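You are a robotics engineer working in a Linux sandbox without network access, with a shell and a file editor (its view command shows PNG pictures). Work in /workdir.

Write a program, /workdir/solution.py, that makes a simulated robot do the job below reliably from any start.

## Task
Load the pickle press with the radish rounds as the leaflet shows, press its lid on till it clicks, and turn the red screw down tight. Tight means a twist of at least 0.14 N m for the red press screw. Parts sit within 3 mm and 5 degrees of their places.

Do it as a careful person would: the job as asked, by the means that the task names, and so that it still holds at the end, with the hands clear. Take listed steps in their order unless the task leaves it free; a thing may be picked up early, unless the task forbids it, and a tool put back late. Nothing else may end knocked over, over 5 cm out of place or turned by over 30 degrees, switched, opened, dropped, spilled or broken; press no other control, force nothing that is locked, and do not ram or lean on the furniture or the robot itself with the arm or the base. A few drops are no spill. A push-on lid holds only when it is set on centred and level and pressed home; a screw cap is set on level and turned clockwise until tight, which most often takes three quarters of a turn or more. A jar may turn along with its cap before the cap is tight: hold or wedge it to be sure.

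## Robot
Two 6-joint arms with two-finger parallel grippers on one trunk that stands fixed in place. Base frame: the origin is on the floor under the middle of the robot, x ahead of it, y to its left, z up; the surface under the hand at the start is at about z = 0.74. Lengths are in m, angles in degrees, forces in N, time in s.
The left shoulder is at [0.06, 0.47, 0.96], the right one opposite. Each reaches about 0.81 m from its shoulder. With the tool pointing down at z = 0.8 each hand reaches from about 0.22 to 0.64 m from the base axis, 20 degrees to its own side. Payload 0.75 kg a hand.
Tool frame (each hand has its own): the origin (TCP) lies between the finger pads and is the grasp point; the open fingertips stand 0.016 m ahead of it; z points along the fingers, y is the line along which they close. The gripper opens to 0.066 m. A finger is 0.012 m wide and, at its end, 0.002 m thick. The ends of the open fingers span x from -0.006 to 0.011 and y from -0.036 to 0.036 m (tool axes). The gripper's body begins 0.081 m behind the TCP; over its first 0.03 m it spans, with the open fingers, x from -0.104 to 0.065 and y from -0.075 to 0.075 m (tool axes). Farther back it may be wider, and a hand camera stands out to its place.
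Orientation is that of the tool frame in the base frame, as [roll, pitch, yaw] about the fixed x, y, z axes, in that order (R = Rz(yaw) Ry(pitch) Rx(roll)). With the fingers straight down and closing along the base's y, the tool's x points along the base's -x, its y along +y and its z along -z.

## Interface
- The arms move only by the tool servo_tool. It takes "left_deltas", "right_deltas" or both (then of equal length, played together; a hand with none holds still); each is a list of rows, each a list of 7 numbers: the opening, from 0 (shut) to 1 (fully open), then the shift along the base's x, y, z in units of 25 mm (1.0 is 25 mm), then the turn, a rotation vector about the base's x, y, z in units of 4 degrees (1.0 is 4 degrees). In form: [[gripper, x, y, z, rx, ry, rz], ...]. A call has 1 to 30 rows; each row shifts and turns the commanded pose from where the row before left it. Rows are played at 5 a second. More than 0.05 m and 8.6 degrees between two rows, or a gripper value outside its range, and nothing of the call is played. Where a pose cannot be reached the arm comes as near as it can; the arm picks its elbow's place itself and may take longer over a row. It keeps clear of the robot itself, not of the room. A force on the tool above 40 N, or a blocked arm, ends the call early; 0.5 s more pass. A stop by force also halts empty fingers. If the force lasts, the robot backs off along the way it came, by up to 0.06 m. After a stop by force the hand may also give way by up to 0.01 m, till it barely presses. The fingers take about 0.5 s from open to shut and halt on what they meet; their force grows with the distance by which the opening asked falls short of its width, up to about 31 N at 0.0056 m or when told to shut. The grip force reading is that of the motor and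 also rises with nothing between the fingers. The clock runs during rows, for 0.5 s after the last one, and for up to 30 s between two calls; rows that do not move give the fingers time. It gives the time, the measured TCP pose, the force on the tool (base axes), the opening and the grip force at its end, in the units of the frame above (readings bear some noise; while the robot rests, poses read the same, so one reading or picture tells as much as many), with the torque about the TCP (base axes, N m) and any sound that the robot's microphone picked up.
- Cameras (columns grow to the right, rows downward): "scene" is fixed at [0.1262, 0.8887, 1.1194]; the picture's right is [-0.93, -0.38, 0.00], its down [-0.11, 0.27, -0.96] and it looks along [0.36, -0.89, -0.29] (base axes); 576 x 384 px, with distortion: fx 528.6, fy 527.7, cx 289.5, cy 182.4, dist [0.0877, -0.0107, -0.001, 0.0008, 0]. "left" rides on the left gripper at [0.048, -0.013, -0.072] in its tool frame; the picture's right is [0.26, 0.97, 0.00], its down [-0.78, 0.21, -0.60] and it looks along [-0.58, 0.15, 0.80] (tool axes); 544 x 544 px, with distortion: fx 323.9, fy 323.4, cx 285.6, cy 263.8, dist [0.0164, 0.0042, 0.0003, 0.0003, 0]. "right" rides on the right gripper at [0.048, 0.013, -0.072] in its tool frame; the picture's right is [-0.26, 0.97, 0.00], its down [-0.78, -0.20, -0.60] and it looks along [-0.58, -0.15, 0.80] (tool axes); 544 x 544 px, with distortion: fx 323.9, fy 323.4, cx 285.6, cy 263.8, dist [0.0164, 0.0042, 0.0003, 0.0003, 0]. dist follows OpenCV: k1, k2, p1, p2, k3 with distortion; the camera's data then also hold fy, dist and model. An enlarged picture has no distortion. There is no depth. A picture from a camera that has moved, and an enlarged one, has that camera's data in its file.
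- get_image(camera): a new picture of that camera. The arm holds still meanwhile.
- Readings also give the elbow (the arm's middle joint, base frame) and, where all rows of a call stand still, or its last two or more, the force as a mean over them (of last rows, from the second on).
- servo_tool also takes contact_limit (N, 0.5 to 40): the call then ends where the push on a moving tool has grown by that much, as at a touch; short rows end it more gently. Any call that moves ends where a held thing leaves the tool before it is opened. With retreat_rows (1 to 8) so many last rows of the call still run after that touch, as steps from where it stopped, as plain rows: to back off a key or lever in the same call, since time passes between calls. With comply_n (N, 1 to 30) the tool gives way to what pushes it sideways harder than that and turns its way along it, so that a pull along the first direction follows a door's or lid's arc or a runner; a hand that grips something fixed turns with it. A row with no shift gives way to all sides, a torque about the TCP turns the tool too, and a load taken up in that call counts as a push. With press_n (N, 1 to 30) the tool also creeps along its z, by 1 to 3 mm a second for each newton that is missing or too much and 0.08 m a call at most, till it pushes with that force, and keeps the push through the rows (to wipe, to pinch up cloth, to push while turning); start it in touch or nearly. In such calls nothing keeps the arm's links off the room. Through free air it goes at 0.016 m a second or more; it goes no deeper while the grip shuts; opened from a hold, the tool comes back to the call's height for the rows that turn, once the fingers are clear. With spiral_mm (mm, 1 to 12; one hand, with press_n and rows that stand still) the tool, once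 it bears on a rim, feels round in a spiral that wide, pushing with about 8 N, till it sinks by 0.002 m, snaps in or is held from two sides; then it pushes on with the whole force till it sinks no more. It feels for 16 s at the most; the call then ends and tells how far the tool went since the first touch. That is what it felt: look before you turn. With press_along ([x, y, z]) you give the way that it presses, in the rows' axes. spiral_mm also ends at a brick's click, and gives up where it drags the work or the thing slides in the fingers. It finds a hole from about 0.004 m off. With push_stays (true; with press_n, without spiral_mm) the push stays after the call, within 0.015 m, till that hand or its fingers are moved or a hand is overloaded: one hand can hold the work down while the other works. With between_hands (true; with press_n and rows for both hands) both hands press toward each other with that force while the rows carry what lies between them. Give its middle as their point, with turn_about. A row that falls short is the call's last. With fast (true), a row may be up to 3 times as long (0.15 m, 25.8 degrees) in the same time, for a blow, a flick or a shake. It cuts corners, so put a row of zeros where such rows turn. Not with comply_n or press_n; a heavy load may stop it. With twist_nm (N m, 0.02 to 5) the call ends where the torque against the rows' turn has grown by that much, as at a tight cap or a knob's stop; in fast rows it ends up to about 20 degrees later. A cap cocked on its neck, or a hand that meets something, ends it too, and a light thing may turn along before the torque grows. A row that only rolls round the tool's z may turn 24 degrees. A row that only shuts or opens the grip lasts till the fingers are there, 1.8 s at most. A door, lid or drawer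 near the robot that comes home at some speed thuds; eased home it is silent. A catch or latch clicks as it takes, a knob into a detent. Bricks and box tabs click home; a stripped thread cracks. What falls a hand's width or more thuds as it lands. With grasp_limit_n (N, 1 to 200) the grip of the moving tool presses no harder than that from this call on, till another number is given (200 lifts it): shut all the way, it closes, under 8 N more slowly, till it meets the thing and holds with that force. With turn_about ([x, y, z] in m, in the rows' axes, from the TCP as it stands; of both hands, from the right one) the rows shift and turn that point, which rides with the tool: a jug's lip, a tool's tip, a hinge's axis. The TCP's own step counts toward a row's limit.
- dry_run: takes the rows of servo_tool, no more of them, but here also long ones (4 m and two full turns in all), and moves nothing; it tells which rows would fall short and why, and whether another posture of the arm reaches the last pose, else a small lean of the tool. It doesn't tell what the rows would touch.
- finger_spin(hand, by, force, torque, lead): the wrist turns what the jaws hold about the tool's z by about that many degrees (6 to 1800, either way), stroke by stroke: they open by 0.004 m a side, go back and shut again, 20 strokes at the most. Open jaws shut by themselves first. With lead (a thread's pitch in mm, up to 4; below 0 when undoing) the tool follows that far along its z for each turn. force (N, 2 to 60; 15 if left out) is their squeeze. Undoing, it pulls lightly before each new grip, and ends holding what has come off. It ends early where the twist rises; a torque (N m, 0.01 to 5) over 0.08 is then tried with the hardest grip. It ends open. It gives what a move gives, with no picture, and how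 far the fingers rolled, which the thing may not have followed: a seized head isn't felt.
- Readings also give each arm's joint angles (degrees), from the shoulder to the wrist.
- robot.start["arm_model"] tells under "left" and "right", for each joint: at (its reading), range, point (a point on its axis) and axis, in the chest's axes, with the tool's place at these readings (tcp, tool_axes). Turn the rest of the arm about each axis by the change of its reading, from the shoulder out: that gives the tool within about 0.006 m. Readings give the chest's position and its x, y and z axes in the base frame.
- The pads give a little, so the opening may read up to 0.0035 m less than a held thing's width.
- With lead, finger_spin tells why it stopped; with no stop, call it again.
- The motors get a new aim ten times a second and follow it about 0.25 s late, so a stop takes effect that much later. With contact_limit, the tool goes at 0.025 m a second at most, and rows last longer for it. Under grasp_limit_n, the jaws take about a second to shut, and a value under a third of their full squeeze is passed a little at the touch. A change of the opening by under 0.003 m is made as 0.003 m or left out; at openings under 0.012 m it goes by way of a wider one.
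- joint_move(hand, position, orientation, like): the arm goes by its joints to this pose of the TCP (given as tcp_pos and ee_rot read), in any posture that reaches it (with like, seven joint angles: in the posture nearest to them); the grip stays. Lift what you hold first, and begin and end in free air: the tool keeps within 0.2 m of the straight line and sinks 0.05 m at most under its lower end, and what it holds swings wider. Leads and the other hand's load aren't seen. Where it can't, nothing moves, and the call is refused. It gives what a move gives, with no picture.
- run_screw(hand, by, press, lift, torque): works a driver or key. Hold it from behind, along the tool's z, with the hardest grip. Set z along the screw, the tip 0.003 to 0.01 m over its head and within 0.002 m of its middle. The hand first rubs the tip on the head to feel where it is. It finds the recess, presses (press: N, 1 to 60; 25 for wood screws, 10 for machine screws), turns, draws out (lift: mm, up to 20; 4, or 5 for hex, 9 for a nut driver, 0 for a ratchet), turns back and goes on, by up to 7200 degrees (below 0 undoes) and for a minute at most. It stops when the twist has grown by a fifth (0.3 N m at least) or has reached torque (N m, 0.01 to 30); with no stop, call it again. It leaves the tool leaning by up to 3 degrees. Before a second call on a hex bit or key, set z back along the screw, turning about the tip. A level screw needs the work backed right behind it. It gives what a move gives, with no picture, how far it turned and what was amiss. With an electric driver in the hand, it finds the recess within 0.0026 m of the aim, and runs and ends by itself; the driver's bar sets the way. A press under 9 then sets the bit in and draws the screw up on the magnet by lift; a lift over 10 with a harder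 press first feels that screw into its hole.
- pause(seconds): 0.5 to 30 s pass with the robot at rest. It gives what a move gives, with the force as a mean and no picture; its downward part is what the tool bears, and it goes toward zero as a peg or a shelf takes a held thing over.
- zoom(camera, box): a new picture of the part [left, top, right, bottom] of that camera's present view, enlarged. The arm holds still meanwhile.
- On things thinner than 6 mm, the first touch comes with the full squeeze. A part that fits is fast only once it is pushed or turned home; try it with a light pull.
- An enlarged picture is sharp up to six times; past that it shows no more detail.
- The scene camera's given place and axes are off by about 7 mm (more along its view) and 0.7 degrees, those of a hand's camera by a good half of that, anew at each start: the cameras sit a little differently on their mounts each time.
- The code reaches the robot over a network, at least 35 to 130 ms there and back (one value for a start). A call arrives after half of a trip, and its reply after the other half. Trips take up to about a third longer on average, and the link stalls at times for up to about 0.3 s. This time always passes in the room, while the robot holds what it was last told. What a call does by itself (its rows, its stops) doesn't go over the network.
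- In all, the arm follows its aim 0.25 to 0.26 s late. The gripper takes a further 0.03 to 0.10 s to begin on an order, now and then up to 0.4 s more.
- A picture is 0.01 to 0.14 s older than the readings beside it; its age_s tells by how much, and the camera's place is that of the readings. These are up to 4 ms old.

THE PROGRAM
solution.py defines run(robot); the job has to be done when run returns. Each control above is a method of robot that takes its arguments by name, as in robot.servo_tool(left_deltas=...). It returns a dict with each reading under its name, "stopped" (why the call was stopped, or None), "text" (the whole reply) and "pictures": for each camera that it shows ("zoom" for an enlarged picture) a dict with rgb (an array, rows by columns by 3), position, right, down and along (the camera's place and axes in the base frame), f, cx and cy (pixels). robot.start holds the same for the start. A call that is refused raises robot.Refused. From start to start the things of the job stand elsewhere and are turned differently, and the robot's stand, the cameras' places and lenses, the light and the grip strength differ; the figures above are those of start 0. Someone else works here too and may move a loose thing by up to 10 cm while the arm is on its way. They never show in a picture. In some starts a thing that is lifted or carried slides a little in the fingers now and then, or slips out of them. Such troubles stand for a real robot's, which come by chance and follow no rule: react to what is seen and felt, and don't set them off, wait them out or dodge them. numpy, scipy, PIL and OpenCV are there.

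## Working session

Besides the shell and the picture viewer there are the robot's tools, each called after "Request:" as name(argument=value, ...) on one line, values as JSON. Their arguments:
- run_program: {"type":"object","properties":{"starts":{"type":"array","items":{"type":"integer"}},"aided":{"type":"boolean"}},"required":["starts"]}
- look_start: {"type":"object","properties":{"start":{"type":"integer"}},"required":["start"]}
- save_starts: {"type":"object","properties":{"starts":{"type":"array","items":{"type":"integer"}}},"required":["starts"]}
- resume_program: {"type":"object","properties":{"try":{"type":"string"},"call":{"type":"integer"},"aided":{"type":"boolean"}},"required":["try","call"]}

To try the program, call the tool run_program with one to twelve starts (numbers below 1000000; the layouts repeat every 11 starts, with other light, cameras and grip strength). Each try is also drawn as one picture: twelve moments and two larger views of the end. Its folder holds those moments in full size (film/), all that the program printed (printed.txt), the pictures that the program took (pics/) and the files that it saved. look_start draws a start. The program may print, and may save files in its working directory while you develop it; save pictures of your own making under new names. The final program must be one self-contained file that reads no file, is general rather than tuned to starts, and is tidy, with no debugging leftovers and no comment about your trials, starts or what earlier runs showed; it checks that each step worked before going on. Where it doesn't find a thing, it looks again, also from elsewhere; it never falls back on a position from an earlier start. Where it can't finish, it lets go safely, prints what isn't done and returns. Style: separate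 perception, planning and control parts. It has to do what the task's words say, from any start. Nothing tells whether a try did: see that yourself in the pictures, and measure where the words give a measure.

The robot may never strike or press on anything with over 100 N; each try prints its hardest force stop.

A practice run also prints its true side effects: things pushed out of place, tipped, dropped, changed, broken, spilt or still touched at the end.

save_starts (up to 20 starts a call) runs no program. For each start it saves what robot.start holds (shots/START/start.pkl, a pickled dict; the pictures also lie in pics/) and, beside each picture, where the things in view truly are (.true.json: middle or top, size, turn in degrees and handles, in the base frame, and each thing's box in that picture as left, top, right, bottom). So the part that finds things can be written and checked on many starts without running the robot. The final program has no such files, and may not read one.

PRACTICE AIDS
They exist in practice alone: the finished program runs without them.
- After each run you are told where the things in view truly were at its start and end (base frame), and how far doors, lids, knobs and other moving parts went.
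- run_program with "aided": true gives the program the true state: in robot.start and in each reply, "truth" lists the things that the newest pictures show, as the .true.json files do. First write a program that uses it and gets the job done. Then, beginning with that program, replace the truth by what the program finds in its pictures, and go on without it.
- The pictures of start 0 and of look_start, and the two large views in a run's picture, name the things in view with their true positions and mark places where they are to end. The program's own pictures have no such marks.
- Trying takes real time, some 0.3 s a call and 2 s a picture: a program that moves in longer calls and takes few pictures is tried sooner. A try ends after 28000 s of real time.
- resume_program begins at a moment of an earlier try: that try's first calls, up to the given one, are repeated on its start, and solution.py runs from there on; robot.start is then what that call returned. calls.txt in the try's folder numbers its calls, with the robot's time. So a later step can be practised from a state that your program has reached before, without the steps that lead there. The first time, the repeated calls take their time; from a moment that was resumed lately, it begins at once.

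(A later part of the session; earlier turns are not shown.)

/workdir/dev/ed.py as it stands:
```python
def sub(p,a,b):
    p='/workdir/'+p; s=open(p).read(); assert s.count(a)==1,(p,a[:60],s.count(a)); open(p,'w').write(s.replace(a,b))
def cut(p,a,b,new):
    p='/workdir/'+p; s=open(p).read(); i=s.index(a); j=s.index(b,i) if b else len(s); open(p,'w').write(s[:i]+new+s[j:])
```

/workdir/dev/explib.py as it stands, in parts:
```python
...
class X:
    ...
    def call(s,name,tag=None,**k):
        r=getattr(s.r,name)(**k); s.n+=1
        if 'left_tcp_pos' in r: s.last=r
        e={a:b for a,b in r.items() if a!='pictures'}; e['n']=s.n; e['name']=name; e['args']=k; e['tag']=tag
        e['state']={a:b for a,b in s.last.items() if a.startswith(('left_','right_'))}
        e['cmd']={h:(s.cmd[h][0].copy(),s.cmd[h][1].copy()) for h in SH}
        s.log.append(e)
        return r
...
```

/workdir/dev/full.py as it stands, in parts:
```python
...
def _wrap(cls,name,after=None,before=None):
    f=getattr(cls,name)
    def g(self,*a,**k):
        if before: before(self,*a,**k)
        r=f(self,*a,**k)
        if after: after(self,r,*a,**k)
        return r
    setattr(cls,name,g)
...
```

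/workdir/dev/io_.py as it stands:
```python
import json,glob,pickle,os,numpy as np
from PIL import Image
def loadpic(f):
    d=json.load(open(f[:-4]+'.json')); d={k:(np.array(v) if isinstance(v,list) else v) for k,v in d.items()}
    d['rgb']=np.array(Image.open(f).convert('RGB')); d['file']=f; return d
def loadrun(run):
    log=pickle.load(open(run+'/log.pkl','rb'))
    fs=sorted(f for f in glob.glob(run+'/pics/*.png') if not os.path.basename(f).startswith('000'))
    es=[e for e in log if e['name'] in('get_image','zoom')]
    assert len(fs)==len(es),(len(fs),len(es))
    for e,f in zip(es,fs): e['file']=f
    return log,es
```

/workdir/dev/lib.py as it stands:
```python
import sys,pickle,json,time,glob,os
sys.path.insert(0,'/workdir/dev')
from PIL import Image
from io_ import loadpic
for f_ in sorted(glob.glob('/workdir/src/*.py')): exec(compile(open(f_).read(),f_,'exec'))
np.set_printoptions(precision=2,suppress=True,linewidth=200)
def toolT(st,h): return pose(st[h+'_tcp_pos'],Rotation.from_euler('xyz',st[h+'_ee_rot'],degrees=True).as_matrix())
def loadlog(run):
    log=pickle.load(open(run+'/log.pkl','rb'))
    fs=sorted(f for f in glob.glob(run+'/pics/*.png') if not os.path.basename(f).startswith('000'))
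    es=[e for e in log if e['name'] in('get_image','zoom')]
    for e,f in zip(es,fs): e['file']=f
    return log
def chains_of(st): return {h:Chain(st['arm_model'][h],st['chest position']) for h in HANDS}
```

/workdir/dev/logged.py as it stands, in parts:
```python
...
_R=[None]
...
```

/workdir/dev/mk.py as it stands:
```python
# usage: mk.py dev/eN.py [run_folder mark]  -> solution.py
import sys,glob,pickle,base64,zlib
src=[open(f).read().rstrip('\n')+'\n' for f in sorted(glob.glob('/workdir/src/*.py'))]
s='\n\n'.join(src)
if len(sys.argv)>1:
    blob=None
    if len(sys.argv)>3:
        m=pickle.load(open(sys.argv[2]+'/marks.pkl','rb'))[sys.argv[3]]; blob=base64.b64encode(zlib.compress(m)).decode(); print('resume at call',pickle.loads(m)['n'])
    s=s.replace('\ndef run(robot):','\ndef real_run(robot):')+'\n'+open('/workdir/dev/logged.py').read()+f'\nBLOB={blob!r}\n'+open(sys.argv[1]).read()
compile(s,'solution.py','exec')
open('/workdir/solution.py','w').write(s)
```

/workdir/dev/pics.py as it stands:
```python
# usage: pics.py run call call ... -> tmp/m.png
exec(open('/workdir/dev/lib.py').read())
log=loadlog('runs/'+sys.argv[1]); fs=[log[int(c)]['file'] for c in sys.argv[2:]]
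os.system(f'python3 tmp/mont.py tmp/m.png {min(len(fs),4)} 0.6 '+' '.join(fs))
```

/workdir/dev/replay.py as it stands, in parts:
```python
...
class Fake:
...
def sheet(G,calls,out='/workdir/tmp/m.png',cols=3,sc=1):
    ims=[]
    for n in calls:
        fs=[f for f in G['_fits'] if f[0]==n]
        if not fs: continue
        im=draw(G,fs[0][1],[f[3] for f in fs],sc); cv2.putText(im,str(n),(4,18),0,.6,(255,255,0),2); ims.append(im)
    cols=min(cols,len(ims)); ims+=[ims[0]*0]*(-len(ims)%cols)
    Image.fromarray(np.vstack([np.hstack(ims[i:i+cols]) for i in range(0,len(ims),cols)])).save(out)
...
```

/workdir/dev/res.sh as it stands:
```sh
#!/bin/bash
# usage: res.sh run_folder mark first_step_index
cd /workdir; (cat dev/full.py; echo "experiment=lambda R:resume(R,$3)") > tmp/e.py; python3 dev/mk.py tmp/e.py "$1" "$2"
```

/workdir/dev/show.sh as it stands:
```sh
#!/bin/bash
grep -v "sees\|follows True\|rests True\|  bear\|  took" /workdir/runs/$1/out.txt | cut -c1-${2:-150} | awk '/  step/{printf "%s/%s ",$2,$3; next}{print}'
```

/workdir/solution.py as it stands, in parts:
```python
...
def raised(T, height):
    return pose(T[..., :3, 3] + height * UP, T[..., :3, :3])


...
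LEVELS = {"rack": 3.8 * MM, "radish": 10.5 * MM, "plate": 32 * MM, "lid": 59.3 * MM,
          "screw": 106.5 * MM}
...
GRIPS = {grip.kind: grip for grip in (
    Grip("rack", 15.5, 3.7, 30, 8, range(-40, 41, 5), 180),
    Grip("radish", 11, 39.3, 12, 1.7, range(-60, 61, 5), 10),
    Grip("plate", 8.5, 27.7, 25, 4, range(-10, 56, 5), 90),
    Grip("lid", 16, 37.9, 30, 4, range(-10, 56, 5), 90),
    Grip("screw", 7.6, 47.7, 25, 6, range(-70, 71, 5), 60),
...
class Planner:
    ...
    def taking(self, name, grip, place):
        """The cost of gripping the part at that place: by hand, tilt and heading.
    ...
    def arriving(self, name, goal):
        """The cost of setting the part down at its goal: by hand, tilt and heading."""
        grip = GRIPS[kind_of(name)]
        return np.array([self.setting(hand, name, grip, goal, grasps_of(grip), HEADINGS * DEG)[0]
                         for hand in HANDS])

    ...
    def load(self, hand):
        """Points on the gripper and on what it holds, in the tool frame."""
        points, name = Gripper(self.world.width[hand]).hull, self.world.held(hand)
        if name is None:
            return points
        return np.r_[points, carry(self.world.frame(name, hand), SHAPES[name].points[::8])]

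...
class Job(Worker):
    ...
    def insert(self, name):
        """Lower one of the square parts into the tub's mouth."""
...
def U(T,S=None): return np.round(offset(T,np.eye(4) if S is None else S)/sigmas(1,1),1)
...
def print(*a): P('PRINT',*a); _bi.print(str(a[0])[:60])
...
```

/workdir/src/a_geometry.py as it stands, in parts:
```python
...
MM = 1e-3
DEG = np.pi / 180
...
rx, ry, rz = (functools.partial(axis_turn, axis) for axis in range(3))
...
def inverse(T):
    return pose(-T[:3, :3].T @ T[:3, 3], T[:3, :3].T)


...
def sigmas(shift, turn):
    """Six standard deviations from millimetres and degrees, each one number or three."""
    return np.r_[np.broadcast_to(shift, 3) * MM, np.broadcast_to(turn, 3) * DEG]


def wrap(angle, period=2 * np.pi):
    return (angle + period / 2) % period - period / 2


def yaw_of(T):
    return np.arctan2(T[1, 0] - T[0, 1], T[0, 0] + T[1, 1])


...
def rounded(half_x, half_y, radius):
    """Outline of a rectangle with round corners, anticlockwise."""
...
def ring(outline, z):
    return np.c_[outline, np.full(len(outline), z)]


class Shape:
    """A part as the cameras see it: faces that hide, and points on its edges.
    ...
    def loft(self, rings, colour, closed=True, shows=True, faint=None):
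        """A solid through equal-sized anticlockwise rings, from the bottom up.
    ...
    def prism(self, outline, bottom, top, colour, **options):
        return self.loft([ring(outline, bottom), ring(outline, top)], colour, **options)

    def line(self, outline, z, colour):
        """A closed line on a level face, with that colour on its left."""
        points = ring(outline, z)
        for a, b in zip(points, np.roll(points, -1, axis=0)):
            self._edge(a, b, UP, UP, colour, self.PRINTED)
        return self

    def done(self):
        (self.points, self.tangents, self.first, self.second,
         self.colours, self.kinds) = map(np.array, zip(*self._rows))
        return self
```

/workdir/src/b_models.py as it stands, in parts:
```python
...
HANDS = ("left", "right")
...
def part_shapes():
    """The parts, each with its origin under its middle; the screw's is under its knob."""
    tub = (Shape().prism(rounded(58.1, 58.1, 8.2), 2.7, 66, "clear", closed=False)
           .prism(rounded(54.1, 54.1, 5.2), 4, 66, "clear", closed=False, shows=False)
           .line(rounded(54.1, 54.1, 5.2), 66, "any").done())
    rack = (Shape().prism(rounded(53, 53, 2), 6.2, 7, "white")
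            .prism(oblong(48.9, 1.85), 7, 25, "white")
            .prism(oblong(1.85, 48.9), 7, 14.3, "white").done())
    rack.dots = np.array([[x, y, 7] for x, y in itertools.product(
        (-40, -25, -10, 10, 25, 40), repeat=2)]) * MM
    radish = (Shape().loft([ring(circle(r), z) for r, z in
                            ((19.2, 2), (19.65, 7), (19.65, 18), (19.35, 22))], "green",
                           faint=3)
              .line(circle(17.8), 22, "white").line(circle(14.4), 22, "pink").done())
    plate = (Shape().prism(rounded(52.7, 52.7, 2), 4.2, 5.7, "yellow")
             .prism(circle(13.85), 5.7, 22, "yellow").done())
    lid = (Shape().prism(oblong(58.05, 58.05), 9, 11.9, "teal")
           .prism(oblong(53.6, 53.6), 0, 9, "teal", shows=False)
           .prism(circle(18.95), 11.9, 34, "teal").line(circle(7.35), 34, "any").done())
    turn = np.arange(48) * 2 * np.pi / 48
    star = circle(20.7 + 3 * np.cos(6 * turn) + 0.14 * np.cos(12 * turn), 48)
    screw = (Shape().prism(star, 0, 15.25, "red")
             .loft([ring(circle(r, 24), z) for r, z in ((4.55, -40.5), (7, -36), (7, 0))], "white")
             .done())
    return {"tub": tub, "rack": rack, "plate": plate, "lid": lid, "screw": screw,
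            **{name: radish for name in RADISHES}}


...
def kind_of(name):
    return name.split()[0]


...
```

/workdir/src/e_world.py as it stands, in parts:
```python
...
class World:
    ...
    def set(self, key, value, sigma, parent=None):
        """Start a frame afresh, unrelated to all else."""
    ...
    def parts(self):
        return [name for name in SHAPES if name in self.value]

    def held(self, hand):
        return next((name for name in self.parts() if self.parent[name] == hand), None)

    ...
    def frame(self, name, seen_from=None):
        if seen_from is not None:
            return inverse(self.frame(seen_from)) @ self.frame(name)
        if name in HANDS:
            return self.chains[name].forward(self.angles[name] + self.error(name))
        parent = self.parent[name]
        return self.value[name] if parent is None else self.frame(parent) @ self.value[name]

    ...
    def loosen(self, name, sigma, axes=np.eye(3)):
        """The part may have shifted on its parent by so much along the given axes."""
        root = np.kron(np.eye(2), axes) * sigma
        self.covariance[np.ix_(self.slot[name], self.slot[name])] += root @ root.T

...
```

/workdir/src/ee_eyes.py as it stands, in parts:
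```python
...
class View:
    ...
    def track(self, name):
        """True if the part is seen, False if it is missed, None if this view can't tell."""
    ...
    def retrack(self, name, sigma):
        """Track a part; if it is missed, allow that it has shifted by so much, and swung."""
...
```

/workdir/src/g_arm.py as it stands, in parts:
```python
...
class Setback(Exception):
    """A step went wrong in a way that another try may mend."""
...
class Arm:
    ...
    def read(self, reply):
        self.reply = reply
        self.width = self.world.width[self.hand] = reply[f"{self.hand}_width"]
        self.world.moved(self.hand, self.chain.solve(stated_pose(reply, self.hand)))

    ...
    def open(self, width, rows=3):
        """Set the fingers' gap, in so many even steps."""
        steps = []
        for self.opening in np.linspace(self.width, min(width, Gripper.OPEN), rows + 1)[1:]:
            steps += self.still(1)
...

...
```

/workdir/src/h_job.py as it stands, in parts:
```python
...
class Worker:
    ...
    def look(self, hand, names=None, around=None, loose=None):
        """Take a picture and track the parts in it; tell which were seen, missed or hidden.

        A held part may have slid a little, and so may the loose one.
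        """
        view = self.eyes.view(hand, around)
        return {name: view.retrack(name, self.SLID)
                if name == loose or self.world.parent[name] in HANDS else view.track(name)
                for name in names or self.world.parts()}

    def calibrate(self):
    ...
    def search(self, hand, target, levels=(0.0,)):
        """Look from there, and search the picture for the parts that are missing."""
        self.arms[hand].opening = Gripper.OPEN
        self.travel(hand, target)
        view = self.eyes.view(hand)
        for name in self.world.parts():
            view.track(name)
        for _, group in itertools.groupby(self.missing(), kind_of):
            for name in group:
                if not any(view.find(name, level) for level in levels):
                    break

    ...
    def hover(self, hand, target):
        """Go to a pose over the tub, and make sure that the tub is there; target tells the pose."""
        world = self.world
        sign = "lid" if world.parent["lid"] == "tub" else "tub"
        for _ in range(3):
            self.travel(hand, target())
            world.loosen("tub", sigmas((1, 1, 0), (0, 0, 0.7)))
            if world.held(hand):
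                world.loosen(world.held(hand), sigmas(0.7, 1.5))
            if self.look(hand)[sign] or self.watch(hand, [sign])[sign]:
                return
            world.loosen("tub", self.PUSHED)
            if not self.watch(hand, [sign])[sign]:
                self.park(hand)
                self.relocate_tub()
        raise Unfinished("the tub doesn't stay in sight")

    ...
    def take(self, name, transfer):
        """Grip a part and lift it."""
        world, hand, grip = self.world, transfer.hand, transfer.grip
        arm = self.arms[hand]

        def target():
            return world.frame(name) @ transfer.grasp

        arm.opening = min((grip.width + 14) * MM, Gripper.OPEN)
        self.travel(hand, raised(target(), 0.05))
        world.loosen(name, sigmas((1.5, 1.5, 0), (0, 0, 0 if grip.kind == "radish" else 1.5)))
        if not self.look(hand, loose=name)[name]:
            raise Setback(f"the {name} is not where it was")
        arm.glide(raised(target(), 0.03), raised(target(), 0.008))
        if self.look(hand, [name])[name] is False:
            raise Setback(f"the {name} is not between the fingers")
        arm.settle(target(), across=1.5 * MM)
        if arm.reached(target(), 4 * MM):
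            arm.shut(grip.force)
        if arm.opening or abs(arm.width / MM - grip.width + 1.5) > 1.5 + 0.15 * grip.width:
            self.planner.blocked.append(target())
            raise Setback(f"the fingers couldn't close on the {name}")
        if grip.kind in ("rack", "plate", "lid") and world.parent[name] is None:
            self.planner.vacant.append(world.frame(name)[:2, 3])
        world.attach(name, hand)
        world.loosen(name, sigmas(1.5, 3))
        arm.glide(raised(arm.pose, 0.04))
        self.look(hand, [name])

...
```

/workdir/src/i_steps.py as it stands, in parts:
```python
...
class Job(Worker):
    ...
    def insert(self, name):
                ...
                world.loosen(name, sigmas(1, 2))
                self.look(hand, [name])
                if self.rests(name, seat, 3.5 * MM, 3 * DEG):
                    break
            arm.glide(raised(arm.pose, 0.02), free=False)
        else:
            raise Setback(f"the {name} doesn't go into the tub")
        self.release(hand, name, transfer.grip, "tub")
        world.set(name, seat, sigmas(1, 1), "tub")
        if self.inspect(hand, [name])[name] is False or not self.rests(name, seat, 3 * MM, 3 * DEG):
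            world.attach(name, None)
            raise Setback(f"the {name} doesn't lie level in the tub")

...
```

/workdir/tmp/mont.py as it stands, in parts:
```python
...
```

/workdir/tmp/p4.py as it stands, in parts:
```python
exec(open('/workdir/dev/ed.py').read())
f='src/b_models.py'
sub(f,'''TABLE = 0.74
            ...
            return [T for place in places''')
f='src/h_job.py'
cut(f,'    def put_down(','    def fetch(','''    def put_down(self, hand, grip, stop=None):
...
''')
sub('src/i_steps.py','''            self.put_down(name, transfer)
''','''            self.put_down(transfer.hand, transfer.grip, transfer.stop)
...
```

```bash
cd /workdir; export OMP_NUM_THREADS=1; python3 - <<'E'
exec(open('dev/ed.py').read())
sub('src/b_models.py','''    tub = (Shape().prism(rounded(58.1, 58.1, 8.2), 2.7, 66, "clear", closed=False)
           .prism(rounded(54.1, 54.1, 5.2), 4, 66, "clear", closed=False, shows=False)
           .line(rounded(54.1, 54.1, 5.2), 66, "any").done())
''','''    outer, inner = rounded(58.1, 58.1, 8.2), rounded(54.1, 54.1, 5.2)
    tub = (Shape().prism(outer, 2.7, 66, "clear", closed=False)
           .loft([ring(outer, 66), ring(inner, 66)], "clear", closed=False, shows=False)
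           .line(inner, 66, "any").done())
''')
sub('src/h_job.py','''        if self.look(hand, [name])[name] is False:
            raise Setback(f"the {name} is not between''','''        if self.look(hand, [name], loose=name)[name] is False:
            raise Setback(f"the {name} is not between''')
sub('src/h_job.py','''        A held part may have slid a little, and so may the loose one.
        """
        view = self.eyes.view(hand, around)
        return {name: view.retrack(name, self.SLID)
                if name == loose or self.world.parent[name] in HANDS else view.track(name)
                for name in names or self.world.parts()}
''','''        A held part may have slid a little, and so may the loose one.
        """
        view = self.eyes.view(hand, around)
        return {name: view.retrack(name, self.SLID)
                if name == loose or self.world.parent[name] in HANDS else view.track(name)
                for name in names or self.world.uncovered()}
''')
sub('src/h_job.py','''        for name in self.world.parts():
            view.track(name)''','''        for name in self.world.uncovered():
            view.track(name)''')
sub('src/e_world.py','''    def held(self, hand):''','''    def lidded(self):
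        return self.parent.get("lid") == "tub"

    def uncovered(self):
        """The parts that are worth looking at: not the tub and its load once the lid is on."""
        return ["lid", "screw"][:1 + ("screw" in self.value)] if self.lidded() else self.parts()

    def held(self, hand):''')
sub('src/h_job.py','''        sign = "lid" if world.parent["lid"] == "tub" else "tub"
''','''        sign = "lid" if world.lidded() else "tub"
''')
sub('src/i_steps.py','''        world.set(name, seat, sigmas(1, 1), "tub")
''','''        world.set(name, seat, sigmas((0.3, 0.3, 1) if name == "lid" else 1, 1), "tub")
        world.loosen("tub", self.PUSHED / 2)
''')
E
sed -i 's|return \["lid", "screw"\]\[:1 + ("screw" in self.value)\] if self.lidded() else self.parts()|return [name for name in self.parts() if name in ("lid", "screw") or not self.lidded()]|' src/e_world.py
python3 dev/mk.py dev/full.py;  python3 dev/replay.py runs/035_start124 46 229 253 254 
```

```text
replay ends at 73 servo_tool
```

```bash
cd /workdir; export OMP_NUM_THREADS=1; cat > dev/replay2.py <<'E'
# usage: replay2.py run 'mark' step_index call...   (replays present src from a mark, skipping ahead to the next call of the same kind)
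import sys,os,pickle
sys.path.insert(0,'/workdir/dev')
from replay import *
run,mark,step=sys.argv[1:4]; calls=[int(a) for a in sys.argv[4:]]
os.system(f'cp solution.py tmp/keep.py; bash dev/res.sh {run} "{mark}" {step}; mv solution.py tmp/rep.py; mv tmp/keep.py solution.py')
G={}; exec(compile(open('tmp/rep.py').read(),'tmp/rep.py','exec'),G)
f=Fake(run,max(calls)); f.k=pickle.loads(pickle.load(open(run+'/marks.pkl','rb'))[mark])['n']
try: G['run'](f)
except Stop: pass
print('\n'.join(l[:130] for l in G['_out'] if any(f'[{c}]' in l for c in calls) or 'Error' in l))
sheet(G,calls)
E
python3 dev/replay2.py runs/035_start124 'insert plate' 3 248 253 254; cp tmp/m.png tmp/m1.png; python3 dev/replay2.py runs/035_start124 'insert rack' 1 40 45 46; python3 tmp/mont.py tmp/m2.png 1 0.9 tmp/m1.png tmp/m.png
```

```text
resume at call 229
replay ends at 255 servo_tool
    [248] left sees plate: True 76/76 s=0 [-0.   0.   0.1 -0.2  0.  -0. ]
[248]   rests True [-0.9  0.4  2.   0.2  0.   0. ]
    [253] left sees tub: True 132/137 s=1 [-2.7 -1.4 -0.6  0.1 -0.1  0.2]
    [253] left sees plate: True 91/91 s=1 [-0.2 -0.1  0.6 -0.2  0.2 -0.2]
    [253] left sees lid: True 62/62 s=1 [-0.4  0.   0.2 -0.1  0.  -0. ]
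    [254] left sees plate: True 89/89 s=0 [ 0.  -0.   0.2 -0.  -0.   0. ]
[254]   inspect {'plate': True} [array([-0. , -0.2, 31.6, -0.2, -0.1, 90.2])]
[254]   rests True [-0.  -0.2 -0.4 -0.1 -0.2  0.2]
[254] TAKE lid 0.0 left lid head -70 vert 5 
resume at call 19
replay ends at 47 servo_tool
    [40] left sees rack: True 43/89 s=0 [-0.1  0.  -0.2  0.3 -0.1 -0.1]
[40]   rests True [-1.3 -0.6  0.8  0.2 -0.   0.2]
    [45] left sees tub: True 144/144 s=1 [-1.6 -1.3 -0.5  0.2 -0.  -0.1]
    [45] left sees rack: True 123/152 s=2 [-0.3  1.4  0.3 -0.4 -0.1  0.1]
    [45] left sees lid: True 54/54 s=1 [ 0.6  0.5  0.3 -0.1  0.1 -0. ]
    [45] left sees radish 2: True 19/19 s=0 [-0.1  0.  -0.  -0.3 -0.  -0. ]
    [45] left sees radish 3: True 53/53 s=1 [-0.3 -0.  -0.4  0.4 -0.5 -0.3]
    [46] left sees rack: True 122/151 s=0 [-0.   0.1  0.  -0.   0.   0. ]
[46]   inspect {'rack': True} [array([ 0.9, -0.9,  4.2, -0.4, -0. , 89.9])]
[46]   rests True [ 0.9 -0.9  0.4 -0.2 -0.3 -0.1]
[46] TAKE radish 3 4.1 right radish head 70 vert 9 
```

View /workdir/tmp/m2.png

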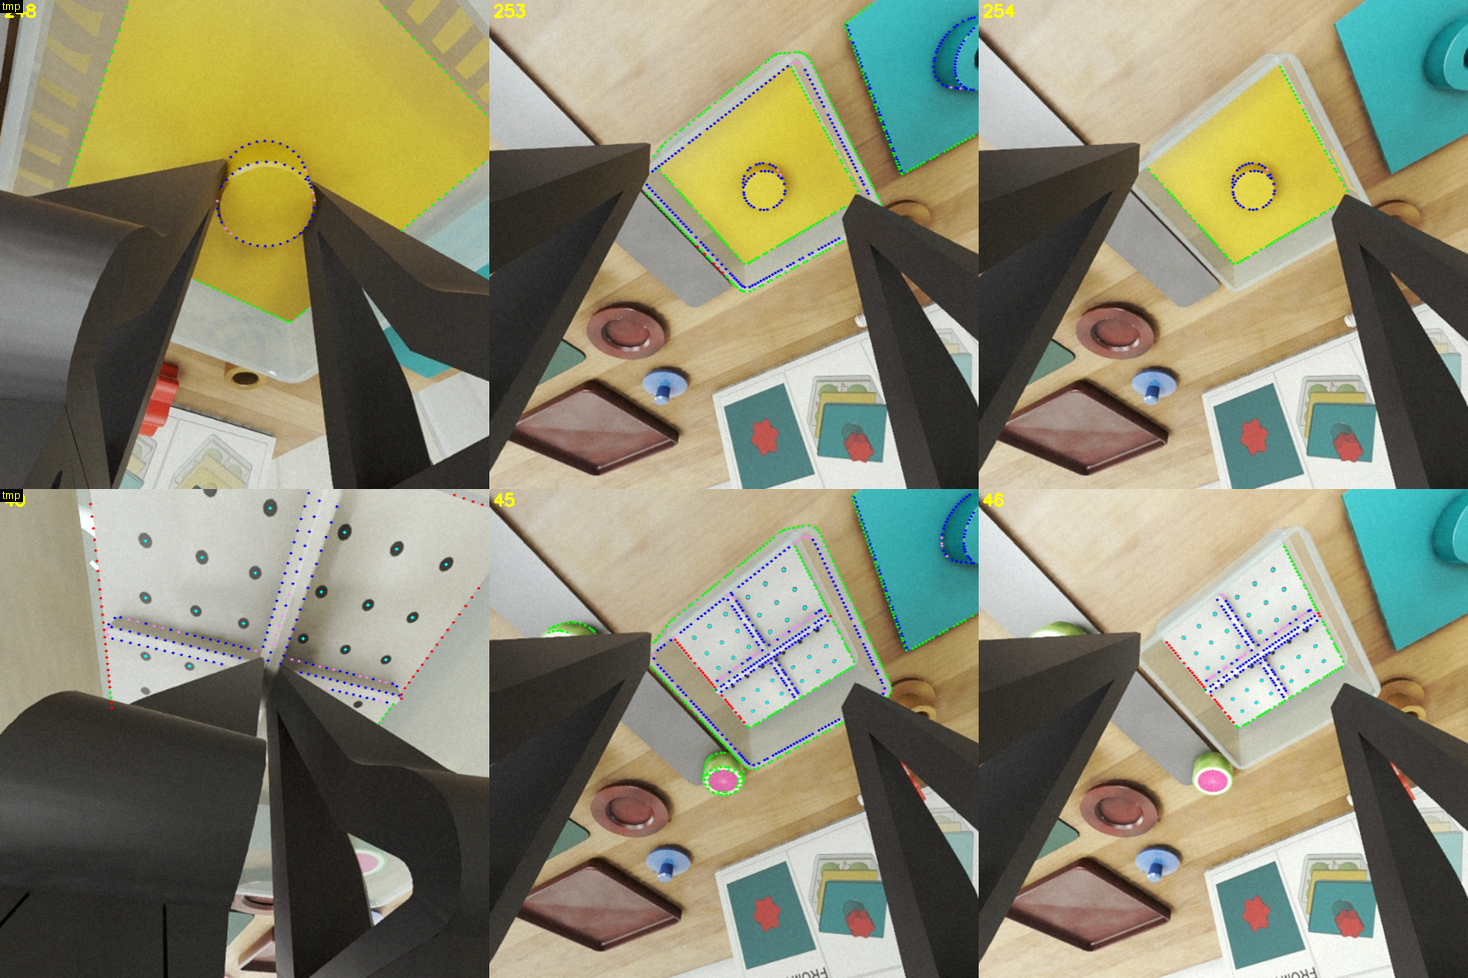

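```bash
cd /workdir; cat >> dev/full.py <<'E'
_wrap(Worker,'look',after=lambda s,r,*a,**k:_R[0].log[-1].update(est={n:(s.world.frame(n),s.world.parent[n]) for n in s.world.parts()},seen=r))
E
python3 dev/mk.py dev/full.py
```

```text
(no output)
```

Request:
run_program(starts=[135], aided=true)

```text
start 135: the program ran to its end; ended at 546 s after 264 calls; force stops 0; side effects: none; picture: runs/036_start135/film.png
truly, at the start (base frame, m): pickle press tub middle [0.449, 0.043, 0.773], turned -88.0 degrees; drain rack middle [0.298, 0.035, 0.753], turned -81.0 degrees; pressure plate middle [0.304, 0.199, 0.751], turned 167.0 degrees; radish round middle [0.273, -0.114, 0.757], turned 139.0 degrees; radish round middle [0.367, -0.078, 0.759], turned -88.0 degrees; radish round middle [0.529, -0.056, 0.759], turned 107.0 degrees; radish round middle [0.608, 0.203, 0.751], turned -8.0 degrees; pickle press lid middle [0.453, 0.193, 0.757], turned -90.0 degrees; red press screw middle [0.638, 0.069, 0.761], turned -177.0 degrees; steel tea infuser middle [0.283, -0.18, 0.762], turned -90.0 degrees; tea ball middle [0.353, -0.18, 0.751], turned -90.0 degrees; blue guest cup middle [0.423, -0.18, 0.773], turned -90.0 degrees; radish dish middle [0.401, -0.077, 0.744], turned -88.0 degrees; wooden saucer middle [0.523, -0.18, 0.746], turned -90.0 degrees; pink napkin middle [0.367, -0.38, 0.746], its own corners [[0.253, -0.289, 0.744], [0.266, -0.533, 0.753], [0.369, -0.306, 0.745], [0.502, -0.274, 0.744]], 66% lying open; blue cup lid middle [0.62, -0.21, 0.755], turned -90.0 degrees
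truly, at the end (base frame, m): pickle press tub middle [0.447, 0.042, 0.773], turned -87.0 degrees; drain rack middle [0.448, 0.043, 0.756], turned -87.0 degrees; pressure plate middle [0.448, 0.041, 0.783], turned -177.0 degrees; radish round middle [0.474, 0.073, 0.761], turned -111.0 degrees; radish round middle [0.476, 0.016, 0.761], turned -74.0 degrees; radish round middle [0.418, 0.069, 0.761], turned 50.0 degrees; radish round middle [0.42, 0.013, 0.761], turned 45.0 degrees; pickle press lid middle [0.447, 0.08, 0.823], turned -84.0 degrees; red press screw middle [0.638, 0.069, 0.761], turned -177.0 degrees; pink napkin middle [0.367, -0.38, 0.746], its own corners [[0.253, -0.289, 0.744], [0.266, -0.533, 0.753], [0.369, -0.306, 0.745], [0.502, -0.274, 0.744]], 66% lying open; steel tea infuser middle [0.283, -0.18, 0.762], turned -90.0 degrees; tea ball middle [0.353, -0.18, 0.751], turned -90.0 degrees; blue guest cup middle [0.423, -0.18, 0.773], turned -90.0 degrees; wooden saucer middle [0.523, -0.18, 0.746], turned -90.0 degrees; radish dish middle [0.401, -0.077, 0.744], turned -88.0 degrees
the lid slipped out of the fingers; trying again
Stopped: no hand can bring the lid to its place. Not done: s
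```

```bash
cd /workdir; bash dev/show.sh 036_start135 | grep -v "roll\|stroke" | tail -30; grep -A40 "MARK insert lid" runs/036_start135/out.txt | cut -c1-170; cat runs/036_start135/printed.txt
```

```text
[89] DRAG radish 4
[121]   inspect {'radish 4': True} [array([-26. ,  27.8,  10.1,  -0.3,  -1.5,  -0. ])]
MARK lay_round radish 1 call 121
[121] TAKE radish 1 4.7 left radish head -60 vert 11 
[145]   inspect {'radish 1': True} [array([-27.8, -29. ,  10.5,  -1.2,  -0.9,   0. ])]
RAD left 19.0 -0.6 -9.8 5.1 2.3 0.1 -1.4 0.0 1.0 1.1 True
MARK lay_round radish 3 call 145
[145] TAKE radish 3 4.2 right radish head 80 vert 3 
[178]   inspect {'radish 3': True} [array([29.4, 30.1, 10.4, -0.1, -0.2, -0. ])]
RAD right 16.0 -0.1 25.1 5.4 2.0 -0.6 -1.6 1.3 1.0 1.1 True
[178] DRAG radish 3
[197]   inspect {'radish 3': True} [array([28.4, 28.3, 10. , -0.3, -0.3,  0. ])]
MARK lay_round radish 2 call 197
[197] TAKE radish 2 4.2 left radish head -20 vert 21 
[219]   inspect {'radish 2': True} [array([ 28.1, -26.8,  10.4,  -0.1,  -0.4,  -0. ])]
RAD left 15.8 -0.1 -20.7 5.3 2.8 0.4 0.8 0.5 -1.0 1.2 True
[222]   inspect {'radish 1': True, 'radish 2': True, 'radish 3': True, 'radish 4': True} [array([-27.8, -29.2,  10.5,  -1.6,  -0.8,   0. ]), array([ 2
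MARK insert plate call 222
[222] TAKE plate 0.1 left plate head -100 vert 5 
[248]   inspect {'plate': True} [array([ 1.4, -1.5, 31.7, -0.1, -0.2,  0. ])]
MARK lay_out screw call 248
MARK insert lid call 248
[248] TAKE lid 0.0 left lid head -50 vert 5 
  [257] servo_tool {'stopped': 'stopped in row 11 (left hand): the held thing left the tool; the commanded pose is now the measured one', 'stopped in 
PRINT the lid slipped out of the fingers; trying again
[258] LET_GO
[260] RELOCATE lid
PRINT Stopped: no hand can bring the lid to its place. Not done: set the lid on; press the lid on; stand the screw in the lid; turn the screw tight.
[262] LET_GO
END 264
MARK insert lid call 248
[248] TAKE lid 0.0 left lid head -50 vert 5 
    [250] left sees tub: True 55/63 s=8 [ 1.1  2.2  1.2  0.   0.3 -0.4]
    [250] left sees lid: True 118/118 s=7 [-0.1  1.  -0.3  0.1 -0.2  0. ]
    [250] left sees screw: True 40/51 s=3 [-0.8  0.2  0.4 -0.1 -0.3  0.4]
    [252] left sees lid: True 107/107 s=7 [ 0.4  0.7 -0.5  0.  -0.1 -0.2]
[253]   follows True [-0.3 -0.4 -0.5  0.1 -0.1 -0.1]
    [256] left sees lid: True 97/97 s=1 [-1.1  0.5 -0.4 -0.3 -0.1 -0.4]
[256]   took 0.0361 [ 0.   0.  -1.   0.4  0.1 -0.2]
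  [257] servo_tool {'stopped': 'stopped in row 11 (left hand): the held thing left the tool; the commanded pose is now the measured one', 'stopped in row 11 (left hand)':
PRINT the lid slipped out of the fingers; trying again
[258] LET_GO
[260] RELOCATE lid
    [262] left sees tub: False 52/115 s=2 [-0.6 -1.5  0.4  0.2 -0.1  0.2]
    [262] left sees plate: False 25/45 s=1 [-0.4 -1.4  0.1  0.2 -0.   0.1]
PRINT Stopped: no hand can bring the lid to its place. Not done: set the lid on; press the lid on; stand the screw in the lid; turn the screw tight.
[262] LET_GO
END 264
the lid slipped out of the fingers; trying again
Stopped: no hand can bring the lid to its place. Not done: s
```

View /workdir/runs/036_start135/film.png

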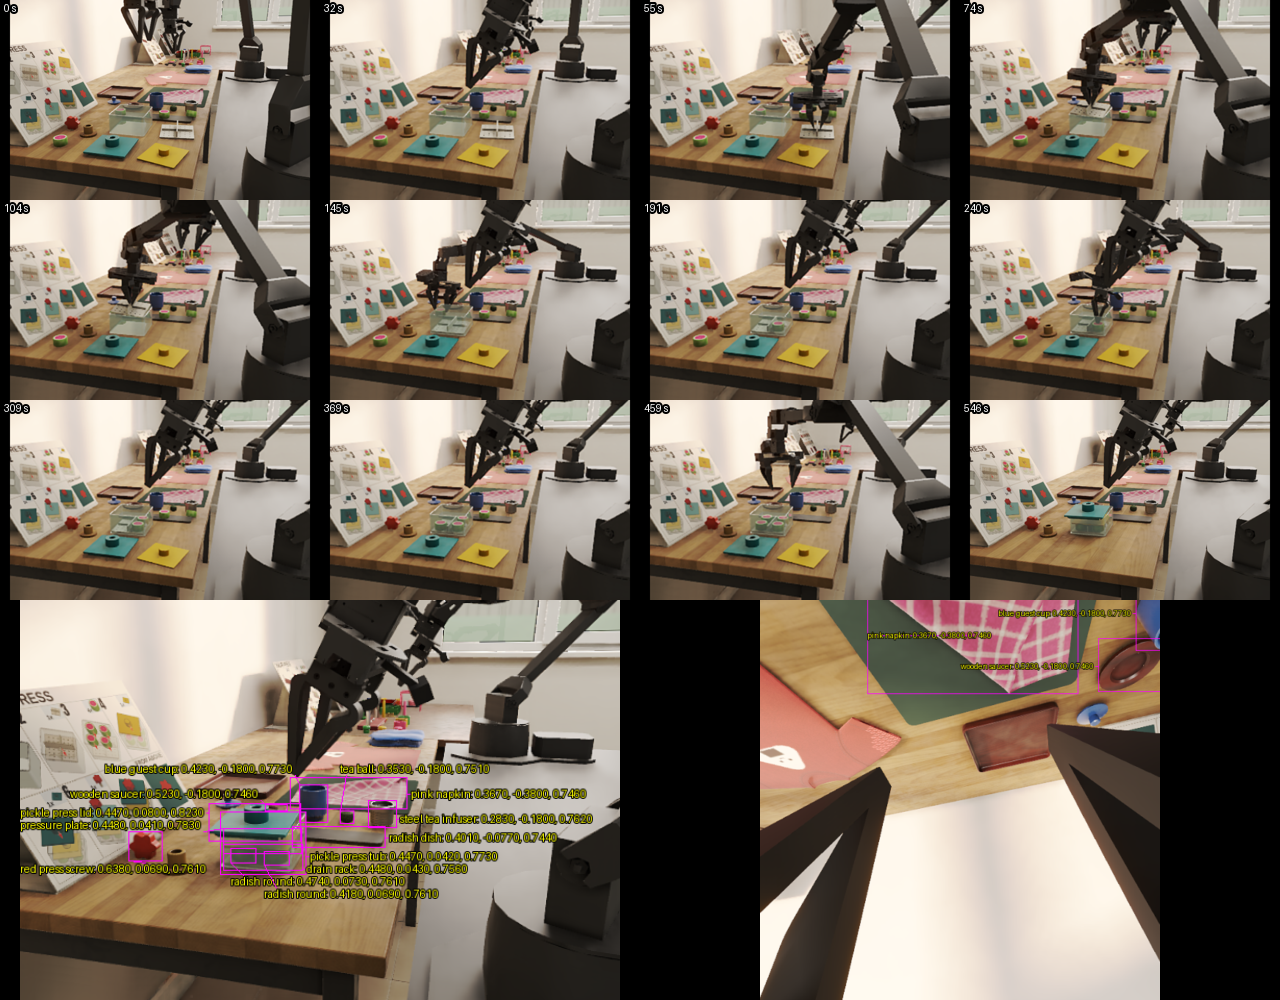

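```bash
cd /workdir; export OMP_NUM_THREADS=1; cat > tmp/t.py <<'E'
import sys,pickle
sys.path.insert(0,'/workdir/dev')
from replay import *
run='runs/036_start135'; mark='insert lid'
os.system(f'cp solution.py tmp/keep.py; bash dev/res.sh {run} "{mark}" 5; mv solution.py tmp/rep.py; mv tmp/keep.py solution.py')
G={}; exec(compile(open('tmp/rep.py').read(),'tmp/rep.py','exec'),G)
f=Fake(run,262); f.k=pickle.loads(pickle.load(open(run+'/marks.pkl','rb'))[mark])['n']
try: G['run'](f)
except Stop: pass
job=G['_R'][0].job; w=job.world; U=G['U']; globals().update({k:G[k] for k in('GRIPS','raised','LEVELS','pose','rz','grasps_of','MM','DEG')})
print(U(w.frame('lid')),U(w.frame('tub')),w.parent['lid'])
t=job.planner.taking('lid',GRIPS['lid'],w.frame('lid')); print(t.min())
a=job.planner.arriving('lid',raised(w.frame('tub'),LEVELS['lid'])); print(a.min())
log=f.log
print([ (t['name'],t['centre'],t['yaw'],t['tilt']) for t in log[262]['truth'] if 'lid' in t['name']])
print(log[257]['text'][:900])
E
python3 tmp/t.py; python3 dev/pics.py 036_start135 256 262
```

```text
resume at call 248
the lid slipped out of the fingers; trying again
~~~~~~^^^^^^^^^^^^^^^^^^^^
  File "tmp/rep.py", line 2154, i
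[460.2  86.1 740.    0.   -0.    5.1] [445.5  37.  740.1   0.1   0.    2.3] None
inf
0.022134778132406406
[('pickle press lid', [0.447, 0.08, 0.823], -84.0, 0)]
time: 528.6
left_tcp_pos: [0.4491, 0.0409, 0.8732]
left_ee_rot: [179.1, 7.4, 134.3]
left_force: [-7.7, 7.6, -1.7]
left_wrist_torque: [-0.09, -0.05, -0.04]
left_width: 0.0
left_grip_force: 17.6
left_joint angles: [48.2, 46.4, 0.0, 53.6, -1.3, 72.6, 2.9]
left_elbow: [0.2321, 0.2769, 1.1241]
right_tcp_pos: [0.2738, -0.4123, 1.0146]
right_ee_rot: [179.4, 31.4, -176.9]
right_force: [0.1, -0.7, 0.1]
right_wrist_torque: [-0.02, 0.01, 0.03]
right_width: 0.0658
right_grip_force: 0.1
right_joint angles: [24.5, -46.9, 0.0, 141.4, -12.5, 56.3, 25.5]
right_elbow: [-0.1021, -0.5439, 1.2078]
left joints allow a turn about the tool's z of: [170.0, -170.0]
chest position: [0.0001, -0.0001, 0.96]
chest axes: [[1.0, 0.0, 0.0], [0.0, 1.0, 0.0], [0.0, 0.0, 1.0]]
stopped in row 11 (left hand): the held thing left the tool; the commanded pose is now the measured one
```

```bash
cd /workdir; export OMP_NUM_THREADS=1; cat > dev/acc.py <<'E'
# usage: acc.py runs...   est vs truth of things in the tub (aided runs)
exec(open('/workdir/dev/lib.py').read())
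NAMES={'tub':'pickle press tub','rack':'drain rack','plate':'pressure plate','lid':'pickle press lid','radish':'radish round','screw':'red press screw'}
for run in sys.argv[1:]:
    log=pickle.load(open(run+'/log.pkl','rb')); print(run)
    for e in log:
        if 'est' not in e or 'truth' not in e: continue
        tr=lambda k:[t for t in e['truth'] if t['name']==NAMES[k]]
        if not tr('tub') or 'tub' not in e['est']: continue
        tub=np.array(tr('tub')[0]['centre']); E=e['est']['tub'][0]; R=rz(yaw_of(E)+wrap(tr('tub')[0]['yaw']*DEG-yaw_of(E),np.pi/2))[:2,:2]
        out=[]
        for n,(T,par) in e['est'].items():
            if par!='tub' or n=='screw' or not tr(kind_of(n)): continue
            c=min((np.array(t['centre']) for t in tr(kind_of(n))),key=lambda c:np.linalg.norm(c[:2]-T[:2,3]))
            if np.linalg.norm(c[:2]-T[:2,3])>0.015: continue
            true=(c-tub)[:2]@R/MM; est=(inverse(E)@T)[:2,3]/MM
            out.append('%s%s %5.1f %5.1f (%4.1f %4.1f)'%(n[0]+n[-1],'*' if e['seen'].get(n) else ' ',*true,*(est-true)))
        if out and len(e['seen'])!=99 and any(e['seen'].get(n) and par=='tub' for n,(T,par) in e['est'].items()): print(e['n'],e['args']['camera'][0],'tub %4.1f %4.1f %4.1f'%(*((E[:2,3]-tub[:2])/MM),wrap(yaw_of(E)-tr('tub')[0]['yaw']*DEG,np.pi/2)/DEG),' | '.join(out))
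E
python3 dev/acc.py runs/036_start135
```

```text
runs/036_start135
57 l tub -2.1 -6.4 -0.2 rk*   1.0  -0.0 (-0.2  0.2)
58 l tub -2.1 -6.4 -0.2 rk*   1.0  -0.0 (-0.2  0.2)
69 r tub -1.4 -5.8 -0.1 rk*   1.0  -0.0 (-0.3  0.2)
71 r tub -1.5 -5.7 -0.1 rk*   1.0  -0.0 (-0.2  0.2)
73 r tub -1.5 -5.7 -0.1 rk*   1.0  -0.0 (-0.2  0.3)
88 l tub -1.6 -5.4 -0.1 rk*   1.0  -0.0 (-0.2  0.3) | r4* -27.1  26.0 ( 0.7  0.1)
89 l tub -1.6 -5.4 -0.1 rk    1.0  -0.0 (-0.2  0.3) | r4* -27.1  26.0 ( 0.8  0.1)
93 r tub -1.8 -5.2 -0.1 rk*   1.0  -0.0 (-0.2  0.3) | r4* -27.1  26.0 ( 0.7  0.1)
97 r tub -2.0 -5.1 -0.1 rk*   1.0  -0.0 (-0.2  0.3) | r4* -28.1  26.0 ( 1.0 -0.3)
100 r tub -2.1 -5.1 -0.2 rk*   1.0  -0.0 (-0.2  0.3) | r4* -27.1  26.0 ( 0.3  0.5)
107 r tub -2.1 -5.2 -0.2 rk*   1.0   1.0 (-0.2 -0.6) | r4* -28.1  27.0 ( 0.9  0.1)
115 r tub -2.1 -5.2 -0.2 rk*   1.0   1.0 (-0.2 -0.5) | r4* -28.0  28.0 ( 1.0 -0.3)
120 l tub -2.3 -5.1 -0.2 rk*   1.0   1.0 (-0.2 -0.5) | r4* -27.0  28.0 ( 1.0 -0.2)
121 l tub -2.3 -5.1 -0.2 rk    1.0   1.0 (-0.2 -0.5) | r4* -27.0  28.0 ( 1.0 -0.2)
133 l tub -1.0 -4.9 -0.3 rk*   1.0   1.0 (-0.2 -0.4) | r4* -27.0  28.0 ( 0.9 -0.0)
135 l tub -0.9 -4.6 -0.3 rk*   1.0   1.0 (-0.2 -0.4) | r4* -27.0  28.0 ( 0.7  0.0)
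137 l tub -0.8 -4.5 -0.4 rk*   1.0   1.0 (-0.2 -0.3) | r4  -27.0  28.0 ( 0.7 -0.0)
144 l tub -1.5 -5.0 -0.2 rk*   1.0   1.0 (-0.2 -0.3) | r1* -28.0 -29.0 ( 0.2  0.1) | r4* -27.0  28.0 ( 0.8 -0.0)
145 l tub -1.5 -5.0 -0.2 rk    1.0   1.0 (-0.2 -0.3) | r1* -28.0 -29.0 ( 0.3 -0.0) | r4  -27.0  28.0 ( 0.8 -0.0)
157 r tub -1.9 -5.4 -0.2 rk*   1.0   1.0 (-0.2 -0.3) | r1  -28.0 -29.0 ( 0.2 -0.0) | r4* -27.0  28.0 ( 0.6 -0.0)
159 r tub -2.0 -5.5 -0.2 rk    1.0   1.0 (-0.2 -0.3) | r1  -28.0 -29.0 ( 0.2  0.0) | r4* -27.0  28.0 ( 0.4  0.0)
161 r tub -2.0 -5.5 -0.2 rk    1.0   1.0 (-0.2 -0.3) | r1* -28.0 -29.0 ( 0.0  0.2) | r4* -27.0  28.0 ( 0.4  0.1)
177 l tub -1.9 -5.5 -0.2 rk*   1.0   1.0 (-0.2 -0.3) | r1* -28.0 -29.0 ( 0.1  0.1) | r3*  29.1  30.0 ( 0.2  0.1) | r4* -27.0  28.0 ( 0.4  0.0)
178 l tub -1.9 -5.5 -0.2 rk    1.0   1.0 (-0.2 -0.3) | r1  -28.0 -29.0 ( 0.1  0.1) | r3*  29.1  30.0 ( 0.3  0.1) | r4  -27.0  28.0 ( 0.4  0.0)
182 r tub -1.8 -6.1 -0.2 rk*   1.0   1.0 (-0.2 -0.2) | r1* -28.0 -29.0 ( 0.1  0.3) | r3*  29.1  30.0 ( 0.4  0.1) | r4* -27.0  28.0 ( 0.4  0.1)
186 r tub -1.9 -5.8 -0.3 rk    1.0   1.0 (-0.2 -0.2) | r1  -28.0 -29.0 ( 0.1  0.3) | r3*  29.1  30.0 ( 0.3  0.1) | r4* -27.0  28.0 ( 0.4  0.1)
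188 r tub -2.0 -5.8 -0.3 rk    1.0   1.0 (-0.2 -0.2) | r1  -28.0 -29.0 ( 0.1  0.3) | r3*  28.0  29.0 ( 1.0  0.2) | r4* -27.0  28.0 ( 0.4  0.1)
190 r tub -2.0 -5.8 -0.3 rk    1.0   1.0 (-0.2 -0.2) | r1  -28.0 -29.0 ( 0.1  0.3) | r3*  28.0  28.0 ( 0.7  0.7) | r4* -27.0  28.0 ( 0.3  0.1)
196 l tub -2.0 -5.5 -0.3 rk*   1.0   1.0 (-0.2 -0.2) | r1* -28.0 -29.0 ( 0.1  0.2) | r3*  28.0  28.0 ( 0.4  0.3) | r4* -27.0  28.0 ( 0.4  0.1)
197 l tub -2.0 -5.5 -0.3 rk    1.0   1.0 (-0.2 -0.2) | r1  -28.0 -29.0 ( 0.1  0.2) | r3*  28.0  28.0 ( 0.4  0.3) | r4  -27.0  28.0 ( 0.4  0.1)
207 l tub -2.0 -5.2 -0.3 rk*   1.0   1.0 (-0.2 -0.2) | r1  -28.0 -29.0 ( 0.1  0.3) | r3*  28.0  28.0 ( 0.5  0.4) | r4  -27.0  28.0 ( 0.4  0.1)
209 l tub -1.8 -4.9 -0.3 rk*   1.0   1.0 (-0.2 -0.2) | r1* -28.0 -29.0 ( 0.1  0.3) | r3*  28.0  28.0 ( 0.5  0.4) | r4* -27.0  28.0 ( 0.4  0.1)
211 l tub -1.6 -4.9 -0.3 rk    1.0   1.0 (-0.2 -0.2) | r1* -28.0 -29.0 ( 0.0  0.2) | r3*  28.0  28.0 ( 0.4  0.4) | r4  -27.0  28.0 ( 0.4  0.1)
218 l tub -2.3 -5.4 -0.3 rk    1.0   1.0 (-0.2 -0.2) | r1* -28.0 -29.0 ( 0.1  0.1) | r2*  28.1 -27.0 (-0.0  0.3) | r3*  28.0  28.0 ( 0.4  0.4) | r4* -27.0  28.0 ( 0.4  0.1)
219 l tub -2.3 -5.4 -0.3 rk    1.0   1.0 (-0.2 -0.2) | r1  -28.0 -29.0 ( 0.1  0.1) | r2*  28.1 -27.0 ( 0.0  0.2) | r3   28.0  28.0 ( 0.4  0.4) | r4  -27.0  28.0 ( 0.4  0.1)
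221 l tub -2.5 -5.2 -0.3 rk    1.0   1.0 (-0.2 -0.2) | r1* -28.0 -29.0 ( 0.2 -0.1) | r2*  28.1 -27.0 ( 0.1  0.1) | r3*  28.0  28.0 ( 0.4  0.2) | r4* -27.0  28.0 ( 0.8 -0.1)
222 l tub -2.5 -5.2 -0.3 rk    1.0   1.0 (-0.2 -0.2) | r1* -28.0 -29.0 ( 0.2 -0.2) | r2*  28.1 -27.0 ( 0.1  0.1) | r3*  28.0  28.0 ( 0.4  0.2) | r4* -27.0  28.0 ( 0.9 -0.1)
247 l tub -2.3 -5.4 -0.9 rk    1.1   0.9 (-0.2 -0.2) | pe*   0.9  -1.1 ( 0.4 -0.3) | r1  -28.5 -27.5 ( 0.7 -1.7) | r2   27.6 -27.5 ( 0.6  0.5) | r3   28.6  29.5 (-0.2 -1.3) | r4  -27.5  28.5 ( 1.4 -0.6)
248 l tub -2.2 -5.4 -0.9 rk    1.1   0.9 (-0.2 -0.2) | pe*   0.9  -1.1 ( 0.5 -0.4) | r1  -28.5 -27.5 ( 0.7 -1.7) | r2   27.6 -27.5 ( 0.6  0.5) | r3   28.6  29.5 (-0.2 -1.3) | r4  -27.5  28.5 ( 1.4 -0.6)
```

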